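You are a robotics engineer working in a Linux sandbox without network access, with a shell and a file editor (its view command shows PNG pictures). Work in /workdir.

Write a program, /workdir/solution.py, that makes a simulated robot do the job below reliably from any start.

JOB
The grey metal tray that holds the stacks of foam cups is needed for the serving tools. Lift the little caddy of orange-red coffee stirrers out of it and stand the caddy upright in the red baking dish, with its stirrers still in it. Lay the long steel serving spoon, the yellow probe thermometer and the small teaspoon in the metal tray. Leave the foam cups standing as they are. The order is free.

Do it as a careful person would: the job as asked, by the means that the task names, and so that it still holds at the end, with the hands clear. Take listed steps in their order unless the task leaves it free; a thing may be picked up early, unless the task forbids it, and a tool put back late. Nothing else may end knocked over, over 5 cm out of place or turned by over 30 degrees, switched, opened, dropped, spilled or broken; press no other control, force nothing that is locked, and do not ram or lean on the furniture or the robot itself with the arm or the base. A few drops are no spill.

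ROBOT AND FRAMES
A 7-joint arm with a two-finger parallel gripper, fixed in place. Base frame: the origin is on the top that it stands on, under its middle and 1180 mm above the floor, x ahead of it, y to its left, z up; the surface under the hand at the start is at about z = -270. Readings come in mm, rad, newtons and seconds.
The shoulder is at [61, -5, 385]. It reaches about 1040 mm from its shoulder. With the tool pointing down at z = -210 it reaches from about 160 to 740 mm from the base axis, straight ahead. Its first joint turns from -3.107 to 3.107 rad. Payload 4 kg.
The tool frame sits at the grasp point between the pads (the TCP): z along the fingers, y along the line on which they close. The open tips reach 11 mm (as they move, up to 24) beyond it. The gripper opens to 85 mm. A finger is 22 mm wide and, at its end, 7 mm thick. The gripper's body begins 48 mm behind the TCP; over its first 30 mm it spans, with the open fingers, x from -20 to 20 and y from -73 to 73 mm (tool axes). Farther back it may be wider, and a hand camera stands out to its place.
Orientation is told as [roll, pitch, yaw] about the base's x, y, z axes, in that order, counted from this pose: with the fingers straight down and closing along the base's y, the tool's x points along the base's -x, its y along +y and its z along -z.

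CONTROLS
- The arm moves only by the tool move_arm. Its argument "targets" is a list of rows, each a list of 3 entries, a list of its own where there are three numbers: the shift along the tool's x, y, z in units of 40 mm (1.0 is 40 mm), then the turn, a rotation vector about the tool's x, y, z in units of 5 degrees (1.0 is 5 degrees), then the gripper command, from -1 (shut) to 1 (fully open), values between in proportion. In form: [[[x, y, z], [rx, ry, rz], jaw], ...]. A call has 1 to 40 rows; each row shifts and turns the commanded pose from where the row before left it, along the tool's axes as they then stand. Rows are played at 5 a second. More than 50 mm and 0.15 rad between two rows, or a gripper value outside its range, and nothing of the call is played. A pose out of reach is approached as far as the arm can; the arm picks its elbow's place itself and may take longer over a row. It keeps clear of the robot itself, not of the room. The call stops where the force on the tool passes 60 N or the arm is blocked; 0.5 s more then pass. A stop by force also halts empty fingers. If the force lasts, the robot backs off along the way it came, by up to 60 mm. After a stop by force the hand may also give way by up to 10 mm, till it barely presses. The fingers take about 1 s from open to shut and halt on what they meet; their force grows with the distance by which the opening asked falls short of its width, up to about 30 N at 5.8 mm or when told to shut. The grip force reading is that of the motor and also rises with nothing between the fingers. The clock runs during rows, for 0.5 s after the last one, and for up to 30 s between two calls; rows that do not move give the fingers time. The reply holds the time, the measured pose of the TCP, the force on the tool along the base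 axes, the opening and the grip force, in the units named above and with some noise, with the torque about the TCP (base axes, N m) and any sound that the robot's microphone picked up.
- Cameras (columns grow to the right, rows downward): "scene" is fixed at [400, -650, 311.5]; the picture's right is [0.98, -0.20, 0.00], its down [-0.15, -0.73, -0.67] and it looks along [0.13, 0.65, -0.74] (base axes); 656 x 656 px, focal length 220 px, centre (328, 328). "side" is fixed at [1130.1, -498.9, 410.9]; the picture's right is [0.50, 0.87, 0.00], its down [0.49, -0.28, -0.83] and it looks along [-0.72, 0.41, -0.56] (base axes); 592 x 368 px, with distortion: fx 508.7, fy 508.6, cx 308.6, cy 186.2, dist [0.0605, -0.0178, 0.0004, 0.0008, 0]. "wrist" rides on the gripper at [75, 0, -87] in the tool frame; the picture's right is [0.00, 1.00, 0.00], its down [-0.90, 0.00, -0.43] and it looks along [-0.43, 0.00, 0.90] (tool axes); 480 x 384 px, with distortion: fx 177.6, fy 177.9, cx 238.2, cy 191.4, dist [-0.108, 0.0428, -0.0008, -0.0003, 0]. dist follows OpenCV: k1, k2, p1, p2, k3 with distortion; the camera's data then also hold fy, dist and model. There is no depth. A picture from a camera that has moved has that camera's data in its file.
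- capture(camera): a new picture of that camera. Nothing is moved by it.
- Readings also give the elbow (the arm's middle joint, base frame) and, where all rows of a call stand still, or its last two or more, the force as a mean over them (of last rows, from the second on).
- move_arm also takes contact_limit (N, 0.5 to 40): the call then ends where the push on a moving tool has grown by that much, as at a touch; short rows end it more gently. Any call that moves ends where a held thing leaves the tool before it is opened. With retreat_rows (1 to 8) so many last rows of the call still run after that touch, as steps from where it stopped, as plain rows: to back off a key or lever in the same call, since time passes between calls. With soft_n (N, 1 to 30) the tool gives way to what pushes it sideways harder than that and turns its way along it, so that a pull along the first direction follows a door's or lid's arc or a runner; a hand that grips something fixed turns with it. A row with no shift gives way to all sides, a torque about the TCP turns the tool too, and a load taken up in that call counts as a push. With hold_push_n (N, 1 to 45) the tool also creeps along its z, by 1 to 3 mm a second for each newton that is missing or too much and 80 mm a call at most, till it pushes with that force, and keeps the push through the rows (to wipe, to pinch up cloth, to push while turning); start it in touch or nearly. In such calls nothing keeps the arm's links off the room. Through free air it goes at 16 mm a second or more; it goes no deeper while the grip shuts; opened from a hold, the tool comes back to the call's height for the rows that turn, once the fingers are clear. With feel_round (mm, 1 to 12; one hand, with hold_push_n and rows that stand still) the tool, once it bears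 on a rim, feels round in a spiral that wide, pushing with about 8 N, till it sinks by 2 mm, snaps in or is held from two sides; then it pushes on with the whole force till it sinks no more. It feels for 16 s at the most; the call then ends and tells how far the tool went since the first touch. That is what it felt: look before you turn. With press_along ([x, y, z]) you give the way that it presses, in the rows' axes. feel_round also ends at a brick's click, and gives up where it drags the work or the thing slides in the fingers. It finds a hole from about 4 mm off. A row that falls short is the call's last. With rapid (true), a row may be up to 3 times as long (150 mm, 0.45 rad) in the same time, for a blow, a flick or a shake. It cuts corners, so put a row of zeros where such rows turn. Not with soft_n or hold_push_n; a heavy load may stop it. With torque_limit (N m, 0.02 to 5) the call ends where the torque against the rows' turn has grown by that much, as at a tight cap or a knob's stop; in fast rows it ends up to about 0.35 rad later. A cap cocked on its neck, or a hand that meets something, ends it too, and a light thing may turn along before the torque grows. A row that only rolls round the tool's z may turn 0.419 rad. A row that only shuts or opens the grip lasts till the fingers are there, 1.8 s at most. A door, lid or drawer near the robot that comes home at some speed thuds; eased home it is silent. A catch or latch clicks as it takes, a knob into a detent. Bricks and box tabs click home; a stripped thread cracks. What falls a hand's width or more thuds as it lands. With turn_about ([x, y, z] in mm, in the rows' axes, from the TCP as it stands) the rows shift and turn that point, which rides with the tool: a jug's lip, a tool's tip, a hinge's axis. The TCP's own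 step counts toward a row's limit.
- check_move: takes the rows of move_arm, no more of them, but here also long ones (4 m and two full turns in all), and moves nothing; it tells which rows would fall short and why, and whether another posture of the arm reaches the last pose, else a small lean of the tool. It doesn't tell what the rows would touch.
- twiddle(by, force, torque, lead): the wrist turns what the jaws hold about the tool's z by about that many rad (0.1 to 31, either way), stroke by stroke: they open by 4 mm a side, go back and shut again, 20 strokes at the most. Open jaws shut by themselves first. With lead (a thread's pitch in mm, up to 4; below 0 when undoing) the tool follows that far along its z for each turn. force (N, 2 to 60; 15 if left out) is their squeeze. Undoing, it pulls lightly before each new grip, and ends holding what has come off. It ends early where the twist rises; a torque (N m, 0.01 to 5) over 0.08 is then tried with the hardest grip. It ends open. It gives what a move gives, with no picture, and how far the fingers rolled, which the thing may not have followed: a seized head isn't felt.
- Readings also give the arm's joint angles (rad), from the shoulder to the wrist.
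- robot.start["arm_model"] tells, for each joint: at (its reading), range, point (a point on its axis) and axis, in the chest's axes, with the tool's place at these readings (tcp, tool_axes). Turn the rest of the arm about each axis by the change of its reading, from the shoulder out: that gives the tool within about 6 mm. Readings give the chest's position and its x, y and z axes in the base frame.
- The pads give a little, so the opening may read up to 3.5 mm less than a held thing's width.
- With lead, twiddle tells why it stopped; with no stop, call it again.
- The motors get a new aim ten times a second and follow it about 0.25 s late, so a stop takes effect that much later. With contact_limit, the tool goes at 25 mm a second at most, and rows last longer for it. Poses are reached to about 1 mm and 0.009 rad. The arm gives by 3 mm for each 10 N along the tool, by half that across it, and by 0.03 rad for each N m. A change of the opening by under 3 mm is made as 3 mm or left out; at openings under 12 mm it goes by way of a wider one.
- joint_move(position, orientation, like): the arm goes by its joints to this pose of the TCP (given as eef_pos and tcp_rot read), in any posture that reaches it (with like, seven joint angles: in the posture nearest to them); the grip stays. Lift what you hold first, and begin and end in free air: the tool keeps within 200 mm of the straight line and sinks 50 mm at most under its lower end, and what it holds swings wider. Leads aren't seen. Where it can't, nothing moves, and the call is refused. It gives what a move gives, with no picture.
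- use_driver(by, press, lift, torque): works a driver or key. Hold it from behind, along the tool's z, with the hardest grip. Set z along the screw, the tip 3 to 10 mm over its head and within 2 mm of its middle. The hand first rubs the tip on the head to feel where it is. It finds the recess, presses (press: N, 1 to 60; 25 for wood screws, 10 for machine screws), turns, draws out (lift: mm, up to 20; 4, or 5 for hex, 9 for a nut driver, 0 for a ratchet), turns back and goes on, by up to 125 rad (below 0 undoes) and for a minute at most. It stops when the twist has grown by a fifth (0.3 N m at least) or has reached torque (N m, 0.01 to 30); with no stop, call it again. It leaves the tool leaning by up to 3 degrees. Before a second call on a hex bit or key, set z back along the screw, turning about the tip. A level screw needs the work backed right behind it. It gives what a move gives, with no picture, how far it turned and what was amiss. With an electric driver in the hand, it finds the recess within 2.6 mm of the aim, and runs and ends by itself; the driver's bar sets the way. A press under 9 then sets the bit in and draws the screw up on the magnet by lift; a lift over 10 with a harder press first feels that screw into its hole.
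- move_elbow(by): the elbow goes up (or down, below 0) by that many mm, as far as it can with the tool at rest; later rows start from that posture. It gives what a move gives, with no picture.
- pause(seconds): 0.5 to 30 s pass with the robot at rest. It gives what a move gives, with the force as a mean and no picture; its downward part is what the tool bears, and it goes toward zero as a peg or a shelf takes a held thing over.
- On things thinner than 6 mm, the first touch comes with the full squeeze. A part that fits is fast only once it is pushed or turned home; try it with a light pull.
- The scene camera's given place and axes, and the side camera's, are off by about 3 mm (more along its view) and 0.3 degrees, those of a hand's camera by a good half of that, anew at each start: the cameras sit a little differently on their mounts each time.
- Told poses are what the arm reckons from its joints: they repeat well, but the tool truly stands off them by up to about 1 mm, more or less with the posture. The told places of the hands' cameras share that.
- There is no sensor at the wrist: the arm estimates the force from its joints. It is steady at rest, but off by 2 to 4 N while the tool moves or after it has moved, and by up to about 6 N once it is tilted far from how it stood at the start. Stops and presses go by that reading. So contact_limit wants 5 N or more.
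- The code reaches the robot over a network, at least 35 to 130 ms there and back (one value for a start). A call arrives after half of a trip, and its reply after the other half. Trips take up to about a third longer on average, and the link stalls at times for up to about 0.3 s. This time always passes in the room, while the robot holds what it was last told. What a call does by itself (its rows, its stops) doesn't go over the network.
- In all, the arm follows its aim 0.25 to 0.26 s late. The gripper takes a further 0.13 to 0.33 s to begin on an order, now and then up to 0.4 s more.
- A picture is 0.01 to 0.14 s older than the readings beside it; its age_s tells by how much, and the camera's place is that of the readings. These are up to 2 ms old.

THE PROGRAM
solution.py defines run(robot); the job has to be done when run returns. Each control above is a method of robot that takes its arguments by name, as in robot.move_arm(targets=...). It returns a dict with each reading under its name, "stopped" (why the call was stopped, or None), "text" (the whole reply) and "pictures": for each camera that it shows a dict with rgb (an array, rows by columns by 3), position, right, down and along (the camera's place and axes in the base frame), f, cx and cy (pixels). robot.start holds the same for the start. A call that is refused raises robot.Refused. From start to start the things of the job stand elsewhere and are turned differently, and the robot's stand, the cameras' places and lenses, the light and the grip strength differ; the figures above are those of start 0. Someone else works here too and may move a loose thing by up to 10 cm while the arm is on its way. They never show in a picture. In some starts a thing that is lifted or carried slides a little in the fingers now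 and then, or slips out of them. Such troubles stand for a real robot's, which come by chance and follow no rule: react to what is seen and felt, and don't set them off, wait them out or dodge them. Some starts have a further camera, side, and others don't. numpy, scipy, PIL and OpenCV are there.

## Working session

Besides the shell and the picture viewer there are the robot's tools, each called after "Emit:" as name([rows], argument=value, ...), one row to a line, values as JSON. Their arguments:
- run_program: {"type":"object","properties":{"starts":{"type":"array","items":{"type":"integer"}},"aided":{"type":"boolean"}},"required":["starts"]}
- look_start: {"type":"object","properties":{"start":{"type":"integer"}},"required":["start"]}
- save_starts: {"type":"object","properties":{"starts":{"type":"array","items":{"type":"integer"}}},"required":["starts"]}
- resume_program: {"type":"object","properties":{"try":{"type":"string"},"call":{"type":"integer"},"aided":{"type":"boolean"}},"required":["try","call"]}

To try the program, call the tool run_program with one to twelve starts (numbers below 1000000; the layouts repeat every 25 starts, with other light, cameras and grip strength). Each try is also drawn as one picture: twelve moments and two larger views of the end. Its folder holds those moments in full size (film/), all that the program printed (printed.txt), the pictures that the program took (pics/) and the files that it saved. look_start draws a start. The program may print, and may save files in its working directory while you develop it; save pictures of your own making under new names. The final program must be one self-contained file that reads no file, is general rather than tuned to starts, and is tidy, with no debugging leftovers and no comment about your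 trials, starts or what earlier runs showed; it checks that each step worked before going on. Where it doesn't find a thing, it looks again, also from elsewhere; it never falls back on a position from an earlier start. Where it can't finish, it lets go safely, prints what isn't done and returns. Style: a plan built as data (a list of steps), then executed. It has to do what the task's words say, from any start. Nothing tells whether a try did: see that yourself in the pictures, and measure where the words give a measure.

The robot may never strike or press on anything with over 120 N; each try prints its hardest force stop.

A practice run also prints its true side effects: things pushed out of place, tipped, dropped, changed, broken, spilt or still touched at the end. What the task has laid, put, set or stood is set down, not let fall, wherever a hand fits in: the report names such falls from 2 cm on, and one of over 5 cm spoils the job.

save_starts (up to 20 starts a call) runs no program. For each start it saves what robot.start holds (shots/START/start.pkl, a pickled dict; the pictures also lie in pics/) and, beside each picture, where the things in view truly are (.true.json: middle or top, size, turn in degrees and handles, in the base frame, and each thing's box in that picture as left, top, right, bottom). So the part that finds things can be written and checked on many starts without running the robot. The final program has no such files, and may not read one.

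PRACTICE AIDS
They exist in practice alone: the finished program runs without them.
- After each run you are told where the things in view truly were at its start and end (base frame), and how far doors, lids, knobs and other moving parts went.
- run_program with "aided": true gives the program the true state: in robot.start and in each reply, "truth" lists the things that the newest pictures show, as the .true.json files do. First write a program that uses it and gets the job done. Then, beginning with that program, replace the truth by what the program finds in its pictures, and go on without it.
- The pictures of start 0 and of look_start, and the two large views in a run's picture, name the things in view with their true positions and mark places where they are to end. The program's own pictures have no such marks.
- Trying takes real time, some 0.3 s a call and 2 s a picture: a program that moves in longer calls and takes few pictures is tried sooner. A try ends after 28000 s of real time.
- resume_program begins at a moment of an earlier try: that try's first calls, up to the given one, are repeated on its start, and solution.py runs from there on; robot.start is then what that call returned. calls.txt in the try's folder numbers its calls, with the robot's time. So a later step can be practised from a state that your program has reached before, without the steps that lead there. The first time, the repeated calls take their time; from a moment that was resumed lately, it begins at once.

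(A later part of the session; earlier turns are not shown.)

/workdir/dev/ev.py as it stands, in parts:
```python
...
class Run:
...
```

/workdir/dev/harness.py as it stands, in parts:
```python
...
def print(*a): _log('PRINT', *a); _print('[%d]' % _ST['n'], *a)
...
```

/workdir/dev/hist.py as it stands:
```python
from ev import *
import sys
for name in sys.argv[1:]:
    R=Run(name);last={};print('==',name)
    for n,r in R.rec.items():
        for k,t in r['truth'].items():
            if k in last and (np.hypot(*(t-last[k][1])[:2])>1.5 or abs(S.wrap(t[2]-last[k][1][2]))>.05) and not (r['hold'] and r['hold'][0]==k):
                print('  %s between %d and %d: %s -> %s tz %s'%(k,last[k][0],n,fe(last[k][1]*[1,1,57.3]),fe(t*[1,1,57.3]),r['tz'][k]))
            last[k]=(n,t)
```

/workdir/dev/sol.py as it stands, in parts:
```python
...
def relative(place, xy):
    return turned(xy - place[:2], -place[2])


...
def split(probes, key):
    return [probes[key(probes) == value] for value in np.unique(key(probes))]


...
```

Emit:
run_program(starts=[175,176,180,182,187,196], aided=true)

```text
start 175: the program ran to its end; ended at 1553 s after 858 calls; force stops 0; side effects: thermometer tipped; foam cup was pushed out of place; foam cup was pushed out of place; foam cup was pushed out of place; foam cup was pushed out of place; foam cup was pushed out of place; picture: runs/015_start175/film.png
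truly, at the start (base frame, mm): stirrer caddy middle [390.0, -281.0, -243.0], turned 0.0 degrees; dish top [479.0, 154.0, -265.0], turned -141.0 degrees; serving spoon middle [413.0, 428.0, -259.0], turned -4.0 degrees; galvanised cup tray top [322.0, -320.0, -267.0], turned 0.0 degrees; probe thermometer middle [658.0, -164.0, -260.0], turned 81.0 degrees; teaspoon middle [494.0, -154.0, -263.0], turned -87.0 degrees; baking dish middle [479.0, 154.0, -241.0], turned -141.0 degrees; wooden succulent box middle [21.0, 533.0, 89.0], turned 0.0 degrees
truly, at the end (base frame, mm): stirrer caddy middle [477.0, 154.0, -242.0], turned 39.0 degrees; dish top [479.0, 154.0, -265.0], turned -141.0 degrees; serving spoon middle [302.0, -294.0, -255.0], turned -76.0 degrees; galvanised cup tray top [296.0, -359.0, -267.0], turned -6.0 degrees; probe thermometer middle [273.0, -378.0, -247.0], turned -80.0 degrees; teaspoon middle [382.0, -270.0, -258.0], turned -97.0 degrees; coffee stirrer middle [473.0, 140.0, -227.0], turned 39.0 degrees; coffee stirrer middle [482.0, 147.0, -227.0], turned 39.0 degrees; coffee stirrer middle [464.0, 132.0, -227.0], turned 39.0 degrees; coffee stirrer middle [492.0, 155.0, -227.0], turned 39.0 degrees; coffee stirrer middle [501.0, 163.0, -227.0], turned 39.0 degrees; baking dish middle [479.0, 154.0, -241.0], turned -141.0 degrees
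truly, parts that move: probe thermometer on button slides from 0 (shut) to 4 (open) mm: -0 at the start, -0 to -0 on the way, -0 at the end; tea towel drawer slides from 0 (shut) to 400 (open) mm: 0 at the start, 0 to 0 on the way, 0 at the end; serving spoon drawer slides from 0 (shut) to 400 (open) mm: 0 at the start, 0 to 0 on the way, 0 at the end
[80] serving spoon: the serving spoon does not show where it was
[106] serving spoon: STAGED DROP (-48 238)
[157] probe thermometer: STAGED DROP (122 112)
[273] probe thermometer: the probe thermometer is not in sight
[339] teaspoon: the teaspoon does not show where it was
[411] teaspoon: STAGED DROP (143 153)
[484] teaspoon: the teaspoon does not show where it was
[847] probe thermometer: the probe thermometer is not in sight
[858] Not done: lay the thermometer in the tray (the probe thermometer is not in the metal tray)
bad 86 calls 858 sim 1553 cpu 454

start 176: the program ran to its end; ended at 731 s after 416 calls; force stops 0; side effects: thermometer tipped; teaspoon was let fall 3 cm into its place; picture: runs/015_start176/film.png
truly, at the start (base frame, mm): stirrer caddy middle [803.0, 4.0, 27.0], turned 91.0 degrees; dish top [492.0, 179.0, 5.0], turned -86.0 degrees; serving spoon middle [291.0, -78.0, 11.0], turned -116.0 degrees; galvanised cup tray top [843.0, -64.0, 3.0], turned 91.0 degrees; probe thermometer middle [827.0, 293.0, 10.0], turned 114.0 degrees; teaspoon middle [684.0, 269.0, 7.0], turned -80.0 degrees; baking dish middle [492.0, 179.0, 29.0], turned -86.0 degrees; coffee stirrer middle [811.0, 28.0, 42.0], turned 91.0 degrees; coffee stirrer middle [811.0, 16.0, 42.0], turned 91.0 degrees; coffee stirrer middle [812.0, 4.0, 42.0], turned 91.0 degrees; coffee stirrer middle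 [812.0, -8.0, 42.0], turned 91.0 degrees; coffee stirrer middle [812.0, -20.0, 42.0], turned 91.0 degrees; galvanised cup tray middle [843.0, -64.0, 25.0], turned 91.0 degrees; foam cup middle [978.0, -60.0, 246.0], turned 91.0 degrees; foam cup middle [978.0, -60.0, 230.0], turned 91.0 degrees; foam cup middle [976.0, 25.0, 164.0], turned 91.0 degrees
truly, at the end (base frame, mm): stirrer caddy middle [494.0, 181.0, 28.0], turned 92.0 degrees; dish top [492.0, 179.0, 5.0], turned -86.0 degrees; serving spoon middle [792.0, 5.0, 15.0], turned -10.0 degrees; galvanised cup tray top [843.0, -64.0, 3.0], turned 91.0 degrees; probe thermometer middle [737.0, 151.0, 21.0], turned 13.0 degrees; teaspoon middle [736.0, -45.0, 11.0], turned 2.0 degrees; coffee stirrer middle [503.0, 169.0, 43.0], turned 92.0 degrees; coffee stirrer middle [504.0, 157.0, 43.0], turned 92.0 degrees; coffee stirrer middle [503.0, 182.0, 43.0], turned 92.0 degrees; coffee stirrer middle [502.0, 193.0, 43.0], turned 92.0 degrees; coffee stirrer middle [502.0, 206.0, 43.0], turned 92.0 degrees; baking dish middle [492.0, 179.0, 29.0], turned -86.0 degrees
truly, parts that move: probe thermometer on button slides from 0 (shut) to 4 (open) mm: -0 at the start, -0 to -0 on the way, -0 at the end; tea towel drawer slides from 0 (shut) to 400 (open) mm: 0 at the start, 0 to 0 on the way, 0 at the end; spoon drawer slides from 0 (shut) to 400 (open) mm: 0 at the start, 0 to 0 on the way, 0 at the end
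[130] probe thermometer: STAGED DROP (122 79)
[239] probe thermometer: the probe thermometer is not in sight
[257] teaspoon: STAGED DROP (147 123)
[405] probe thermometer: the probe thermometer is not in sight
[416] Not done: lay the thermometer in the tray (the probe thermometer is not in the metal tray)
bad 61 calls 416 sim 731 cpu 197

start 180: the program ran to its end; ended at 434 s after 248 calls; force stops 0; side effects: none; picture: runs/015_start180/film.png
truly, at the start (base frame, mm): stirrer caddy middle [390.0, -281.0, -243.0], turned 0.0 degrees; dish top [452.0, 48.0, -265.0], turned -176.0 degrees; serving spoon middle [529.0, 305.0, -259.0], turned 27.0 degrees; galvanised cup tray top [322.0, -320.0, -267.0], turned 0.0 degrees; probe thermometer middle [534.0, -328.0, -260.0], turned 65.0 degrees; teaspoon middle [682.0, -264.0, -263.0], turned 98.0 degrees; foam cup middle [323.0, -455.0, -24.0], turned 0.0 degrees; foam cup middle [238.0, -465.0, 42.0], turned 0.0 degrees; foam cup middle [323.0, -455.0, -40.0], turned 0.0 degrees; foam cup middle [238.0, -465.0, 25.0], turned 0.0 degrees; foam cup middle [238.0, -465.0, 9.0], turned 0.0 degrees; foam cup middle [323.0, -455.0, -57.0], turned 0.0 degrees; foam cup middle [238.0, -465.0, -8.0], turned 0.0 degrees; foam cup middle [323.0, -455.0, -73.0], turned 0.0 degrees; foam cup middle [238.0, -465.0, -24.0], turned 0.0 degrees; foam cup middle [238.0, -465.0, -41.0], turned 0.0 degrees
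truly, at the end (base frame, mm): stirrer caddy middle [453.0, 48.0, -242.0], turned 19.0 degrees; dish top [452.0, 48.0, -265.0], turned -176.0 degrees; serving spoon middle [256.0, -264.0, -255.0], turned -78.0 degrees; galvanised cup tray top [322.0, -320.0, -267.0], turned 0.0 degrees; probe thermometer middle [385.0, -274.0, -256.0], turned 90.0 degrees; teaspoon middle [327.0, -231.0, -259.0], turned 71.0 degrees; coffee stirrer middle [445.0, 36.0, -227.0], turned 19.0 degrees; coffee stirrer middle [433.0, 32.0, -227.0], turned 19.0 degrees; coffee stirrer middle [456.0, 40.0, -227.0], turned 19.0 degrees; coffee stirrer middle [467.0, 44.0, -227.0], turned 19.0 degrees; coffee stirrer middle [479.0, 48.0, -227.0], turned 19.0 degrees; baking dish middle [452.0, 48.0, -241.0], turned -176.0 degrees
truly, parts that move: probe thermometer on button slides from 0 (shut) to 4 (open) mm: -0 at the start, -0 to -0 on the way, -0 at the end; tea towel drawer slides from 0 (shut) to 400 (open) mm: 0 at the start, 0 to 0 on the way, 0 at the end; serving spoon drawer slides from 0 (shut) to 400 (open) mm: 0 at the start, 0 to 0 on the way, 0 at the end; spoon drawer slides from 0 (shut) to 400 (open) mm: 0 at the start, 0 to 0 on the way, 0 at the end
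[90] serving spoon: the held thing left the tool; the commanded pose is now the measured one
[161] teaspoon: the teaspoon does not show where it was
[186] teaspoon: STAGED DROP (153 33)
[248] The job is done.
bad 6 calls 248 sim 434 cpu 136

start 182: the program ran to its end; ended at 412 s after 240 calls; force stops 0; side effects: none; picture: runs/015_start182/film.png
truly, at the start (base frame, mm): stirrer caddy middle [390.0, -281.0, -243.0], turned 0.0 degrees; dish top [437.0, 46.0, -265.0], turned 179.0 degrees; serving spoon middle [474.0, 230.0, -259.0], turned -158.0 degrees; galvanised cup tray top [322.0, -320.0, -267.0], turned 0.0 degrees; probe thermometer middle [619.0, -355.0, -260.0], turned 30.0 degrees; teaspoon middle [674.0, -190.0, -263.0], turned 174.0 degrees; baking dish middle [437.0, 46.0, -241.0], turned 179.0 degrees
truly, at the end (base frame, mm): stirrer caddy middle [436.0, 45.0, -242.0], turned 29.0 degrees; dish top [437.0, 46.0, -265.0], turned 179.0 degrees; serving spoon middle [324.0, -271.0, -255.0], turned 109.0 degrees; galvanised cup tray top [322.0, -320.0, -267.0], turned 0.0 degrees; probe thermometer middle [254.0, -255.0, -256.0], turned -79.0 degrees; teaspoon middle [398.0, -257.0, -258.0], turned 90.0 degrees; coffee stirrer middle [430.0, 32.0, -227.0], turned 29.0 degrees; coffee stirrer middle [440.0, 37.0, -227.0], turned 29.0 degrees; coffee stirrer middle [419.0, 26.0, -227.0], turned 29.0 degrees; coffee stirrer middle [451.0, 43.0, -227.0], turned 29.0 degrees; coffee stirrer middle [461.0, 49.0, -227.0], turned 29.0 degrees; baking dish middle [437.0, 46.0, -241.0], turned 179.0 degrees
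truly, parts that move: probe thermometer on button slides from 0 (shut) to 4 (open) mm: -0 at the start, -0 to -0 on the way, -0 at the end; spoon drawer slides from 0 (shut) to 400 (open) mm: 0 at the start, 0 to 0 on the way, 0 at the end
[79] serving spoon: the serving spoon does not show where it was
[132] probe thermometer: STAGED DROP (130 3)
[184] teaspoon: STAGED DROP (161 62)
[240] The job is done.
bad 0 calls 240 sim 412 cpu 116

start 187: the program ran to its end; ended at 865 s after 485 calls; force stops 0; side effects: teaspoon was let fall 3 cm into its place; picture: runs/015_start187/film.png
truly, at the start (base frame, mm): stirrer caddy middle [390.0, -281.0, -243.0], turned 0.0 degrees; dish top [450.0, 30.0, -265.0], turned 0.0 degrees; serving spoon middle [278.0, 292.0, -259.0], turned 159.0 degrees; galvanised cup tray top [322.0, -320.0, -267.0], turned 0.0 degrees; probe thermometer middle [676.0, -139.0, -260.0], turned -75.0 degrees; teaspoon middle [559.0, -159.0, -263.0], turned 120.0 degrees; baking dish middle [450.0, 30.0, -241.0], turned 0.0 degrees
truly, at the end (base frame, mm): stirrer caddy middle [449.0, 32.0, -242.0], turned 16.0 degrees; dish top [450.0, 30.0, -265.0], turned 0.0 degrees; serving spoon middle [390.0, -276.0, -255.0], turned 84.0 degrees; galvanised cup tray top [322.0, -320.0, -267.0], turned 0.0 degrees; probe thermometer middle [263.0, -261.0, -256.0], turned -91.0 degrees; teaspoon middle [345.0, -259.0, -259.0], turned 102.0 degrees; coffee stirrer middle [440.0, 21.0, -227.0], turned 16.0 degrees; coffee stirrer middle [428.0, 17.0, -227.0], turned 16.0 degrees; coffee stirrer middle [451.0, 24.0, -227.0], turned 16.0 degrees; coffee stirrer middle [463.0, 27.0, -227.0], turned 16.0 degrees; coffee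 stirrer middle [474.0, 30.0, -227.0], turned 16.0 degrees; baking dish middle [450.0, 30.0, -241.0], turned 0.0 degrees
truly, parts that move: probe thermometer on button slides from 0 (shut) to 4 (open) mm: -0 at the start, -0 to -0 on the way, -0 at the end; tea towel drawer slides from 0 (shut) to 400 (open) mm: 0 at the start, 0 to 0 on the way, 0 at the end; spoon drawer slides from 0 (shut) to 400 (open) mm: 0 at the start, 0 to 0 on the way, 0 at the end
[98] serving spoon: STAGED DROP (-14 236)
[103] serving spoon: the serving spoon is out of reach
[105] serving spoon: the serving spoon is out of reach
[146] serving spoon: the serving spoon is out of reach
[152] serving spoon: the serving spoon does not show where it was
[166] serving spoon: the fingers do not hold the serving spoon
[175] serving spoon: the serving spoon is out of reach
[182] serving spoon: the serving spoon does not show where it was
[232] serving spoon: the fingers do not hold the serving spoon
[279] serving spoon: the serving spoon does not show where it was
[285] serving spoon: the serving spoon is out of reach
[299] probe thermometer: stopped in row 6: the held thing left the tool; the commanded pose is now the measured one
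[323] probe thermometer: STAGED DROP (175 127)
[373] teaspoon: STAGED DROP (144 102)
[383] teaspoon: the teaspoon does not show where it was
[432] serving spoon: the serving spoon does not show where it was
[485] The job is done.
bad 3 calls 485 sim 865 cpu 234

start 196: the program ran to its end; ended at 1367 s after 751 calls; force stops 0; side effects: none; picture: runs/015_start196/film.png
truly, at the start (base frame, mm): stirrer caddy middle [560.0, 616.0, 27.0], turned 135.0 degrees; dish top [123.0, 451.0, 5.0], turned 22.0 degrees; serving spoon middle [309.0, 121.0, 11.0], turned 61.0 degrees; galvanised cup tray top [635.0, 595.0, 3.0], turned 135.0 degrees; probe thermometer middle [237.0, 652.0, 10.0], turned -39.0 degrees; teaspoon middle [458.0, 704.0, 7.0], turned -164.0 degrees; baking dish middle [123.0, 451.0, 29.0], turned 22.0 degrees; probe thermometer on button middle [307.0, 596.0, 28.0], slid to -0.0 (shut 0.0, open 4.0)
truly, at the end (base frame, mm): stirrer caddy middle [123.0, 451.0, 28.0], turned 173.0 degrees; dish top [123.0, 451.0, 5.0], turned 22.0 degrees; serving spoon middle [590.0, 553.0, 15.0], turned -175.0 degrees; galvanised cup tray top [635.0, 595.0, 3.0], turned 135.0 degrees; probe thermometer middle [446.0, 578.0, 44.0], turned -110.0 degrees; teaspoon middle [591.0, 641.0, 11.0], turned -134.0 degrees; coffee stirrer middle [148.0, 457.0, 43.0], turned 173.0 degrees; coffee stirrer middle [136.0, 458.0, 43.0], turned 173.0 degrees; coffee stirrer middle [124.0, 460.0, 43.0], turned 173.0 degrees; coffee stirrer middle [112.0, 462.0, 43.0], turned 173.0 degrees; coffee stirrer middle [100.0, 463.0, 43.0], turned 173.0 degrees; baking dish middle [123.0, 451.0, 29.0], turned 22.0 degrees
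truly, parts that move: probe thermometer on button slides from 0 (shut) to 4 (open) mm: -0 at the start, -0 to -0 on the way, -0 at the end
[121] probe thermometer: STAGED DROP (147 146)
[274] probe thermometer: the probe thermometer is out of reach
[307] probe thermometer: the probe thermometer is out of reach
[415] probe thermometer: the probe thermometer is out of reach
[565] probe thermometer: the probe thermometer is out of reach
[598] probe thermometer: the probe thermometer is out of reach
[614] teaspoon: STAGED DROP (140 30)
[624] teaspoon: the teaspoon does not show where it was
[688] probe thermometer: the probe thermometer is out of reach
[697] probe thermometer: the probe thermometer is out of reach
[718] probe thermometer: the probe thermometer is out of reach
[727] probe thermometer: the probe thermometer is out of reach
[736] probe thermometer: the probe thermometer is out of reach
[748] Not done: lay the thermometer in the tray (the probe thermometer is not in the metal tray)
bad 142 calls 748 sim 1367 cpu 374
```

```bash
cd /workdir/dev; cat > slips.py <<'E'
from ev import *
import re,sys
for f in sorted(glob.glob('../runs/01[1-9]*/log.txt')+glob.glob('../runs/02*/log.txt')):
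    L=open(f).read().split('\n');R=None;src=None
    for i,l in enumerate(L):
        m=re.match(r'\[(\d+) (\d+)s\] (hop|move) [^(]*\(([^)]*)\)\(([^)]*)\) w ([\d.]+)',l)
        if m:
            n,t,pose,w=int(m[1]),int(m[2]),np.array(m[4].split(),float),float(m[6])
            if ' move 3 ' in l: src=(t,pose)
        if 'PRINT' in l and ('left the tool' in l or 'do not hold' in l) and 'STAGED' not in l:
            R=R or Run(f.split('/')[2]);th=l.split('PRINT ')[1].split(':')[0];rec=[r for k,r in R.rec.items() if k>n][0];T=rec['truth']
            if th not in T: continue
            rel=S.relative(T['metal tray'],T[th][:2])
            print(R.name,n,th,'dt',t-src[0],'dist %.0f dz %.0f'%(np.hypot(*(pose-src[1])[:2]),pose[2]-src[1][2]),'w',w,'outside by %.0f'%(np.abs(rel)-(135,210)).max(),rec['tz'][th])
E
python3 slips.py; python3 hist.py 015_start175 015_start176 015_start187 015_start196 | cut -c1-120
```

```text
011_start77 154 teaspoon dt 2 dist 2 dz 40 w 0.0 outside by 114 (-263.0, 5)
011_start81 81 serving spoon dt 5 dist 1 dz 74 w 0.0 outside by 351 (-259.0, 17)
011_start81 125 probe thermometer dt 2 dist 0 dz 40 w 3.7 outside by 120 (-260.0, 0)
011_start81 169 teaspoon dt 6 dist 187 dz 45 w 0.0 outside by 79 (-262.0, 176)
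011_start87 148 teaspoon dt 1 dist 1 dz 39 w 0.0 outside by 107 (-263.0, 18)
012_start118 125 probe thermometer dt 2 dist 0 dz 33 w 0.0 outside by 183 (-260.0, 0)
012_start120 77 serving spoon dt 5 dist 1 dz 40 w 0.0 outside by 435 (-259.0, 14)
012_start120 99 serving spoon dt 18 dist 780 dz 51 w 2.3 outside by 434 (-259.0, 14)
012_start120 124 serving spoon dt 7 dist 1 dz 100 w 0.0 outside by 489 (-259.0, 14)
012_start76 131 teaspoon dt 1 dist 0 dz 36 w 0.0 outside by 204 (7.0, 5)
013_start121 81 serving spoon dt 6 dist 51 dz 41 w 0.0 outside by 356 (11.0, 0)
013_start146 111 serving spoon dt 0 dist 0 dz 0 w 2.4 outside by 356 (11.0, 0)
013_start146 217 teaspoon dt 1 dist 1 dz 41 w 0.0 outside by 75 (7.0, 0)
014_start146 160 teaspoon dt 1 dist 1 dz 39 w 0.0 outside by 63 (7.0, 13)
014_start146 175 teaspoon dt 4 dist 59 dz 43 w 0.0 outside by 27 (7.0, 18)
014_start146 190 teaspoon dt 2 dist 0 dz 33 w 0.0 outside by 25 (7.0, 0)
014_start153 84 serving spoon dt 2 dist 0 dz 40 w 0.0 outside by 504 (-259.0, 3)
014_start153 130 probe thermometer dt 5 dist 0 dz 51 w 0.0 outside by 195 (-260.0, 0)
014_start153 174 teaspoon dt 5 dist 1 dz 54 w 0.0 outside by 123 (-263.0, 18)
014_start159 135 teaspoon dt 1 dist 2 dz 39 w 0.0 outside by 212 (-263.0, 13)
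014_start159 150 teaspoon dt 6 dist 92 dz 41 w 0.0 outside by 147 (-263.0, 13)
014_start161 141 teaspoon dt 0 dist 0 dz 0 w 0.0 outside by 216 (-263.0, 5)
014_start164 125 probe thermometer dt 2 dist 1 dz 31 w 4.3 outside by 119 (-260.0, 0)
014_start171 66 serving spoon dt 2 dist 1 dz 40 w 2.4 outside by 302 (11.0, 17)
015_start180 90 serving spoon dt 6 dist 0 dz 99 w 0.0 outside by 392 (-259.0, 3)
015_start187 166 serving spoon dt 0 dist 0 dz 0 w 17.7 outside by 21 (-227.0, 20)
015_start187 232 serving spoon dt 2 dist 0 dz 40 w 0.0 outside by 16 (-225.0, 22)
015_start187 299 probe thermometer dt 2 dist 1 dz 39 w 26.8 outside by 237 (-260.0, 0)
== 015_start175
  serving spoon between 76 and 80: ( 413  428   -4) -> ( 373  465   -3) tz (-259.0, 14)
  serving spoon between 80 and 84: ( 373  465   -3) -> ( 343  488    3) tz (-259.0, 3)
  serving spoon between 91 and 112: ( 343  488    3) -> ( 273  -75  -60) tz (-221.0, 20)
  serving spoon between 127 and 134: ( 326 -263  -72) -> ( 322 -254  -70) tz (-255.0, 0)
  probe thermometer between 147 and 162: ( 658 -164   81) -> ( 458 -208   19) tz (-233.0, 80)
  probe thermometer between 399 and 416: ( 458 -208   19) -> ( 493 -218   31) tz (-239.0, 90)
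  teaspoon between 399 and 416: ( 494 -154  -88) -> ( 473 -154  -92) tz (-262.0, 176)
  serving spoon between 588 and 600: ( 322 -254  -70) -> ( 303 -270  -76) tz (-255.0, 0)
  metal tray between 588 and 600: ( 322 -320    0) -> ( 296 -335   -6) tz (-245.0, 0)
  probe thermometer between 588 and 600: ( 493 -218   31) -> ( 285 -367  -77) tz (-207.0, 90)
  probe thermometer between 601 and 605: ( 285 -367  -77) -> ( 360 -340  -33) tz (33.0, 93)
  probe thermometer between 605 and 609: ( 360 -340  -33) -> ( 277 -365  -80) tz (-206.0, 101)
  serving spoon between 611 and 615: ( 303 -270  -76) -> ( 302 -275  -76) tz (-255.0, 0)
  metal tray between 611 and 615: ( 296 -335   -6) -> ( 295 -340   -6) tz (-245.0, 0)
  probe thermometer between 611 and 615: ( 277 -365  -80) -> ( 275 -372  -80) tz (-206.0, 103)
  serving spoon between 617 and 624: ( 302 -275  -76) -> ( 302 -294  -76) tz (-255.0, 3)
  metal tray between 617 and 624: ( 295 -340   -6) -> ( 296 -359   -6) tz (-245.0, 0)
  probe thermometer between 617 and 624: ( 275 -373  -79) -> ( 273 -378  -80) tz (-247.0, 90)
  teaspoon between 651 and 658: ( 380 -270  -96) -> ( 382 -270  -97) tz (-258.0, 176)
== 015_start176
  probe thermometer between 104 and 116: ( 827  293  114) -> ( 733  289   69) tz (10.0, 0)
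  teaspoon between 104 and 116: ( 684  269  -80) -> ( 681  269  -81) tz (7.0, 18)
  probe thermometer between 120 and 135: ( 733  289   69) -> ( 737  151   13) tz (21.0, 133)
  teaspoon between 248 and 262: ( 681  269  -81) -> ( 720   77  -62) tz (34.0, 17)
  teaspoon between 278 and 285: ( 744  -45    1) -> ( 736  -45    2) tz (11.0, 5)
== 015_start187
  stirrer caddy between 63 and 70: ( 450   30   15) -> ( 449   32   16) tz (-242.0, 0)
  serving spoon between 84 and 103: ( 278  292  159) -> ( 318  -93  126) tz (-226.0, 21)
  serving spoon between 157 and 175: ( 318  -93  126) -> ( 322  -89  121) tz (-227.0, 20)
  serving spoon between 222 and 243: ( 322  -89  121) -> ( 309  -94  128) tz (-225.0, 22)
  probe thermometer between 294 and 309: ( 676 -139  -75) -> ( 694 -134  -77) tz (-260.0, 0)
  probe thermometer between 313 and 328: ( 694 -134  -77) -> ( 569 -223 -120) tz (-260.0, 0)
  serving spoon between 335 and 346: ( 309  -94  128) -> ( 243 -121   91) tz (-239.0, 12)
  teaspoon between 365 and 378: ( 559 -159  120) -> ( 461 -218  162) tz (-235.0, 26)
  teaspoon between 404 and 411: ( 343 -252  101) -> ( 345 -259  102) tz (-259.0, 0)
  serving spoon between 458 and 466: ( 392 -272   84) -> ( 390 -276   84) tz (-255.0, 0)
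== 015_start196
  probe thermometer between 112 and 126: ( 237  652  -39) -> ( 430  595  -93) tz (44.0, 0)
  probe thermometer between 606 and 620: ( 430  595  -93) -> ( 446  578 -110) tz (44.0, 0)
  teaspoon between 606 and 620: ( 458  704 -164) -> ( 515  706 -128) tz (7.0, 13)
  teaspoon between 620 and 624: ( 515  706 -128) -> ( 585  776 -129) tz (7.0, 13)
```

```bash
cd /workdir/runs; awk -F'[][ ]' '$2>=560 && $2<=628' 015_start175/log.txt | sed -e 's/ q ([^)]*)//' | cut -c1-135; grep -E "still_there (serv|tea)" 015*/log.txt | grep -v MOVED | sed -e 's/.*start\([0-9]*\).log.txt:\[\([0-9]*\).*still_there \(...\).*score \([-0-9.]*\).*tz (.*, \([0-9]*\)).*/\1:\2 \3 \4 t\5;/' | tr '\n' ' '
```

```text
[560 1059s] hop 0.19 (436 283 153)(-0.34 -0.00 0.00) w 85.3 F (1 -2 1)  
[561 1061s] hop 0.27 (433 391 152)(-0.14 -0.00 -0.00) w 85.3 F (2 -1 -0)  
[563 1062s] hop 0.21 (405 486 146)(0.12 0.07 -0.00) w 85.3 F (1 -1 -1)  
[564 1064s] hop 0.22 (377 579 143)(0.39 0.15 -0.00) w 85.3 F (0 -2 0)  
[566 1067s] hop 0.34 (388 640 139)(0.76 0.22 0.00) w 85.3 F (-0 -1 2)  
[567 1069s] hop 0.38 (397 702 134)(1.12 0.30 0.00) w 85.3 F (-0 -1 0)  
[568 1069s] search probe thermometer 8 r 0.10 score 0.10 err (124.9 -21.6 177.0) tz (-239.0, 90) 3.2s BAD
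[568 1069s] search teaspoon 8 r 0.24 score 0.24 err (-3.8 2.9 0.9) tz (-262.0, 176) 5.3s 
[569 1080s] hop 0.47 (400 604 110)(1.06 0.27 0.00) w 85.3 F (0 -2 0)  
[570 1082s] hop 0.33 (405 506 87)(1.00 0.24 -0.00) w 85.3 F (-1 -2 -1)  
[571 1083s] hop 0.24 (409 408 64)(0.93 0.20 0.00) w 85.3 F (0 -0 0)  
[572 1084s] hop 0.20 (412 310 40)(0.87 0.17 0.00) w 85.3 F (0 -1 1)  
[573 1086s] hop 0.19 (416 213 16)(0.81 0.13 0.00) w 85.3 F (-0 -1 0)  
[574 1088s] hop 0.28 (421 115 -7)(0.74 0.10 0.00) w 85.3 F (-1 0 -0)  
[575 1090s] hop 0.25 (424 17 -30)(0.68 0.07 0.00) w 85.3 F (-0 0 0)  
[576 1091s] hop 0.23 (428 -80 -54)(0.62 0.03 0.00) w 85.3 F (1 1 -0)  
[577 1093s] hop 0.33 (431 -178 -77)(0.55 0.00 0.00) w 85.3 F (0 -2 -1)  
[578 1093s] update teaspoon 1 r 0.33 score 0.33 err (104.2 -27.0 -56.4) tz (-262.0, 176) 3.6s BAD
[579 1098s] hop 0.24 (393 -273 -77)(0.31 0.00 -0.00) w 85.3 F (0 -0 0)  
[580 1098s] update teaspoon 2 r 0.24 score 0.24 err (104.2 -27.0 -56.4) tz (-262.0, 176) 3.4s BAD
[581 1104s] hop 0.31 (397 -258 -22)(0.01 0.00 -0.00) w 85.3 F (0 -0 0)  
[582 1106s] hop 0.34 (401 -244 32)(-0.29 -0.00 -0.00) w 85.3 F (1 -1 0)  
[583 1106s] update teaspoon 2 r 0.39 score 0.39 err (84.9 -26.4 128.0) tz (-262.0, 176) 4.4s BAD
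[584 1112s] move 3  (401 -244 32)(-0.29 -0.00 -0.00) w 85.3 F (1 -1 0)  
[585 1114s] hop 0.28 (405 -250 -49)(0.02 -0.00 -0.00) w 85.3 F (2 -2 2)  
[586 1116s] hop 0.35 (407 -256 -129)(0.32 -0.00 -0.00) w 85.3 F (0 -2 1)  
[587 1118s] hop 0.20 (412 -261 -211)(0.63 -0.00 0.00) w 85.3 F (-1 -1 0)  
[588 1118s] still_there teaspoon 1 r 1.00 score 0.28 err (87.4 -24.6 130.9) tz (-262.0, 176) 0.0s BAD MOVED
[589 1120s] move 3  (412 -261 -210)(0.63 -0.00 -0.00) w 21.6 F (-0 -1 0)  
[590 1123s] move 15 6 (412 -261 -242)(0.63 -0.00 0.00) w 21.6 F (-1 -1 1) stopped in row 11: the force on the tool changed by as much a
[590 1123s] touched 1.0 level -269.5
[591 1124s] move 2  (411 -261 -241)(0.63 -0.00 -0.00) w 21.6 F (-0 -2 1)  
[592 1126s] move 3  (411 -261 -241)(0.64 -0.00 -0.00) w 4.3 F (-1 -2 1)  
[593 1128s] move 7  (411 -262 -200)(0.63 0.00 0.00) w 4.3 F (-2 -2 -0)  
[593 1128s] pick_up teaspoon (-40 0 26)(0.00 -0.00 0.00)
[594 1130s] hop 0.03 (412 -262 -190)(0.63 0.00 0.00) w 4.3 F (1 -0 -1)  
[595 1132s] hop 0.26 (375 -266 -190)(0.08 0.00 0.00) w 4.3 F (-1 -2 -1)  
[596 1134s] hop 0.49 (337 -270 -189)(-0.47 -0.00 0.00) w 4.3 F (2 -0 -1)  
[597 1136s] hop 0.52 (301 -276 -190)(-1.02 -0.00 0.00) w 1.3 F (0 -2 -3)  
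[598 1139s] hop 0.48 (265 -280 -190)(-1.56 -0.00 0.01) w 4.3 F (3 0 -1)  
[599 1140s] hop 0.02 (265 -280 -192)(-1.56 0.00 0.01) w 4.3 F (3 -1 0)  
[601 1140s] still_there metal tray 2 r 0.00 score 0.34 err (4.4 6.9 -1.8) tz (-245.0, 0) 0.7s  MOVED
[602 1144s] hop 0.36 (272 -284 -110)(-1.24 -0.00 0.01) w 1.3 F (0 -1 -1)  
[603 1146s] hop 0.22 (280 -289 -29)(-0.91 -0.00 0.00) w 1.3 F (0 -2 -1)  
[604 1148s] hop 0.40 (288 -293 53)(-0.58 -0.00 0.00) w 1.3 F (-0 -2 -2)  
[605 1148s] update metal tray 1 r 0.41 score 0.41 err (2.5 5.4 0.7) tz (-267.0, 0) 0.4s 
[606 1151s] hop 0.22 (278 -288 -28)(-0.94 -0.00 0.00) w 1.3 F (-1 -1 -0)  
[607 1153s] hop 0.46 (268 -283 -111)(-1.30 -0.00 0.00) w 1.3 F (-0 -1 -1)  
[608 1155s] hop 0.31 (262 -278 -191)(-1.65 0.02 0.01) w 4.8 F (2 3 3)  
[610 1155s] still_there metal tray 2 r 1.00 score 0.31 err (4.1 7.4 -1.6) tz (-245.0, 0) 0.5s 
[612 1158s] hop 0.02 (260 -281 -191)(-1.65 0.01 0.01) w 4.8 F (2 3 2)  
[613 1159s] hop 0.00 (260 -282 -191)(-1.65 0.01 0.01) w 4.8 F (2 3 2)  
[614 1160s] move 2  (259 -284 -192)(-1.66 0.00 0.00) w 5.2 F (2 4 3)  
[616 1160s] still_there metal tray 2 r 1.00 score 0.31 err (5.0 8.6 -1.4) tz (-245.0, 0) 0.5s 
[618 1166s] move 18 6 (259 -283 -242)(-1.66 0.00 -0.00) w 5.2 F (2 2 0) stopped in row 15: the force on the tool changed by as much as 
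[619 1167s] move 3  (257 -286 -242)(-1.69 -0.01 -0.02) w 20.0 F (-3 0 3)  
[620 1169s] move 4  (257 -286 -230)(-1.68 -0.02 -0.02) w 20.0 F (-1 0 0)  
[621 1170s] move 3  (257 -285 -204)(-1.68 -0.02 -0.02) w 20.0 F (1 -0 -0)  
[622 1172s] hop 0.34 (272 -283 -141)(-1.95 -0.01 -0.01) w 20.0 F (0 -1 1)  
[623 1174s] hop 0.30 (288 -281 -76)(-2.23 -0.00 -0.00) w 20.0 F (0 0 0)  
[624 1174s] update teaspoon 1 r 0.32 score 0.32 err (5.0 -247.9 86.2) tz (-262.0, 176) 4.1s BAD
[625 1180s] hop 0.21 (283 -216 -80)(-2.23 0.05 0.00) w 20.0 F (0 -2 -0)  
[626 1182s] hop 0.27 (279 -152 -84)(-2.23 0.10 0.00) w 20.0 F (-0 -1 -1)  
[627 1183s] hop 0.30 (275 -87 -87)(-2.24 0.15 0.00) w 20.0 F (-1 -2 0)  
[628 1183s] update teaspoon 2 r 0.39 score 0.39 err (8.9 -147.0 88.2) tz (-262.0, 176) 3.7s BAD
175:91 ser 0.36 t3; 175:116 ser 0.24 t20; 175:339 tea 0.25 t6; 175:484 tea 0.27 t176; 176:56 ser 0.31 t0; 176:248 tea 0.36 t18; 176:267 tea 0.37 t17; 180:82 ser 0.43 t0; 180:102 ser 0.50 t3; 180:161 tea 0.26 t0; 180:201 tea 0.39 t13; 182:90 ser 0.38 t0; 182:175 tea 0.38 t0; 182:193 tea 0.33 t176; 187:84 ser 0.27 t0; 187:152 ser 0.06 t21; 187:182 ser 0.01 t20; 187:279 ser 0.01 t22; 187:365 tea 0.47 t0; 187:383 tea 0.13 t26; 187:432 ser 0.03 t12; 196:75 ser 0.26 t0; 196:606 tea 0.34 t0; 196:641 tea 0.36 t13; 
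```

```bash
cd /workdir/dev; ls; cat build.sh mk.sh; sh build.sh; wc sol.py; awk 'length>120 {print FILENAME": "FNR}' sol.py
```

```text
a_geom.py
b_things.py
base.py
build.sh
c_vision.py
cam.py
d_plan.py
data.py
dip.py
dip2.py
drop.py
e1.py
e2.py
e3.py
e4.py
e_robot.py
ed.py
ev.py
explore1.py
explore2.py
explore3.py
f_job.py
harness.py
hist.py
mk.sh
mont.py
objview.py
p0.py
prep.py
q.py
slips.py
sol.py
st.py
t1.py
t10.py
t11.py
t12.py
t13.py
t2.py
t3.py
t4.py
t5.py
t6.py
t7.py
t8.py
t9.py
v1.py
v2.py
v3.py
v4.py
v5.py
v6.py
viz.py
x1.py
x2.py
x3.py
#!/bin/sh
cd /workdir/dev; cat a_geom.py b_things.py c_vision.py $(ls d_plan.py e_robot.py f_job.py 2>/dev/null) > sol.py
#!/bin/sh
# mk.sh True|False : solution.py = program + dev harness (crutch on/off)
cd /workdir/dev; sh build.sh; (cat sol.py; sed "s/__CRUTCH__/$1/" harness.py) > ../solution.py; python3 -c "import ast;ast.parse(open('../solution.py').read())"
 1452  8850 72465 sol.py
```

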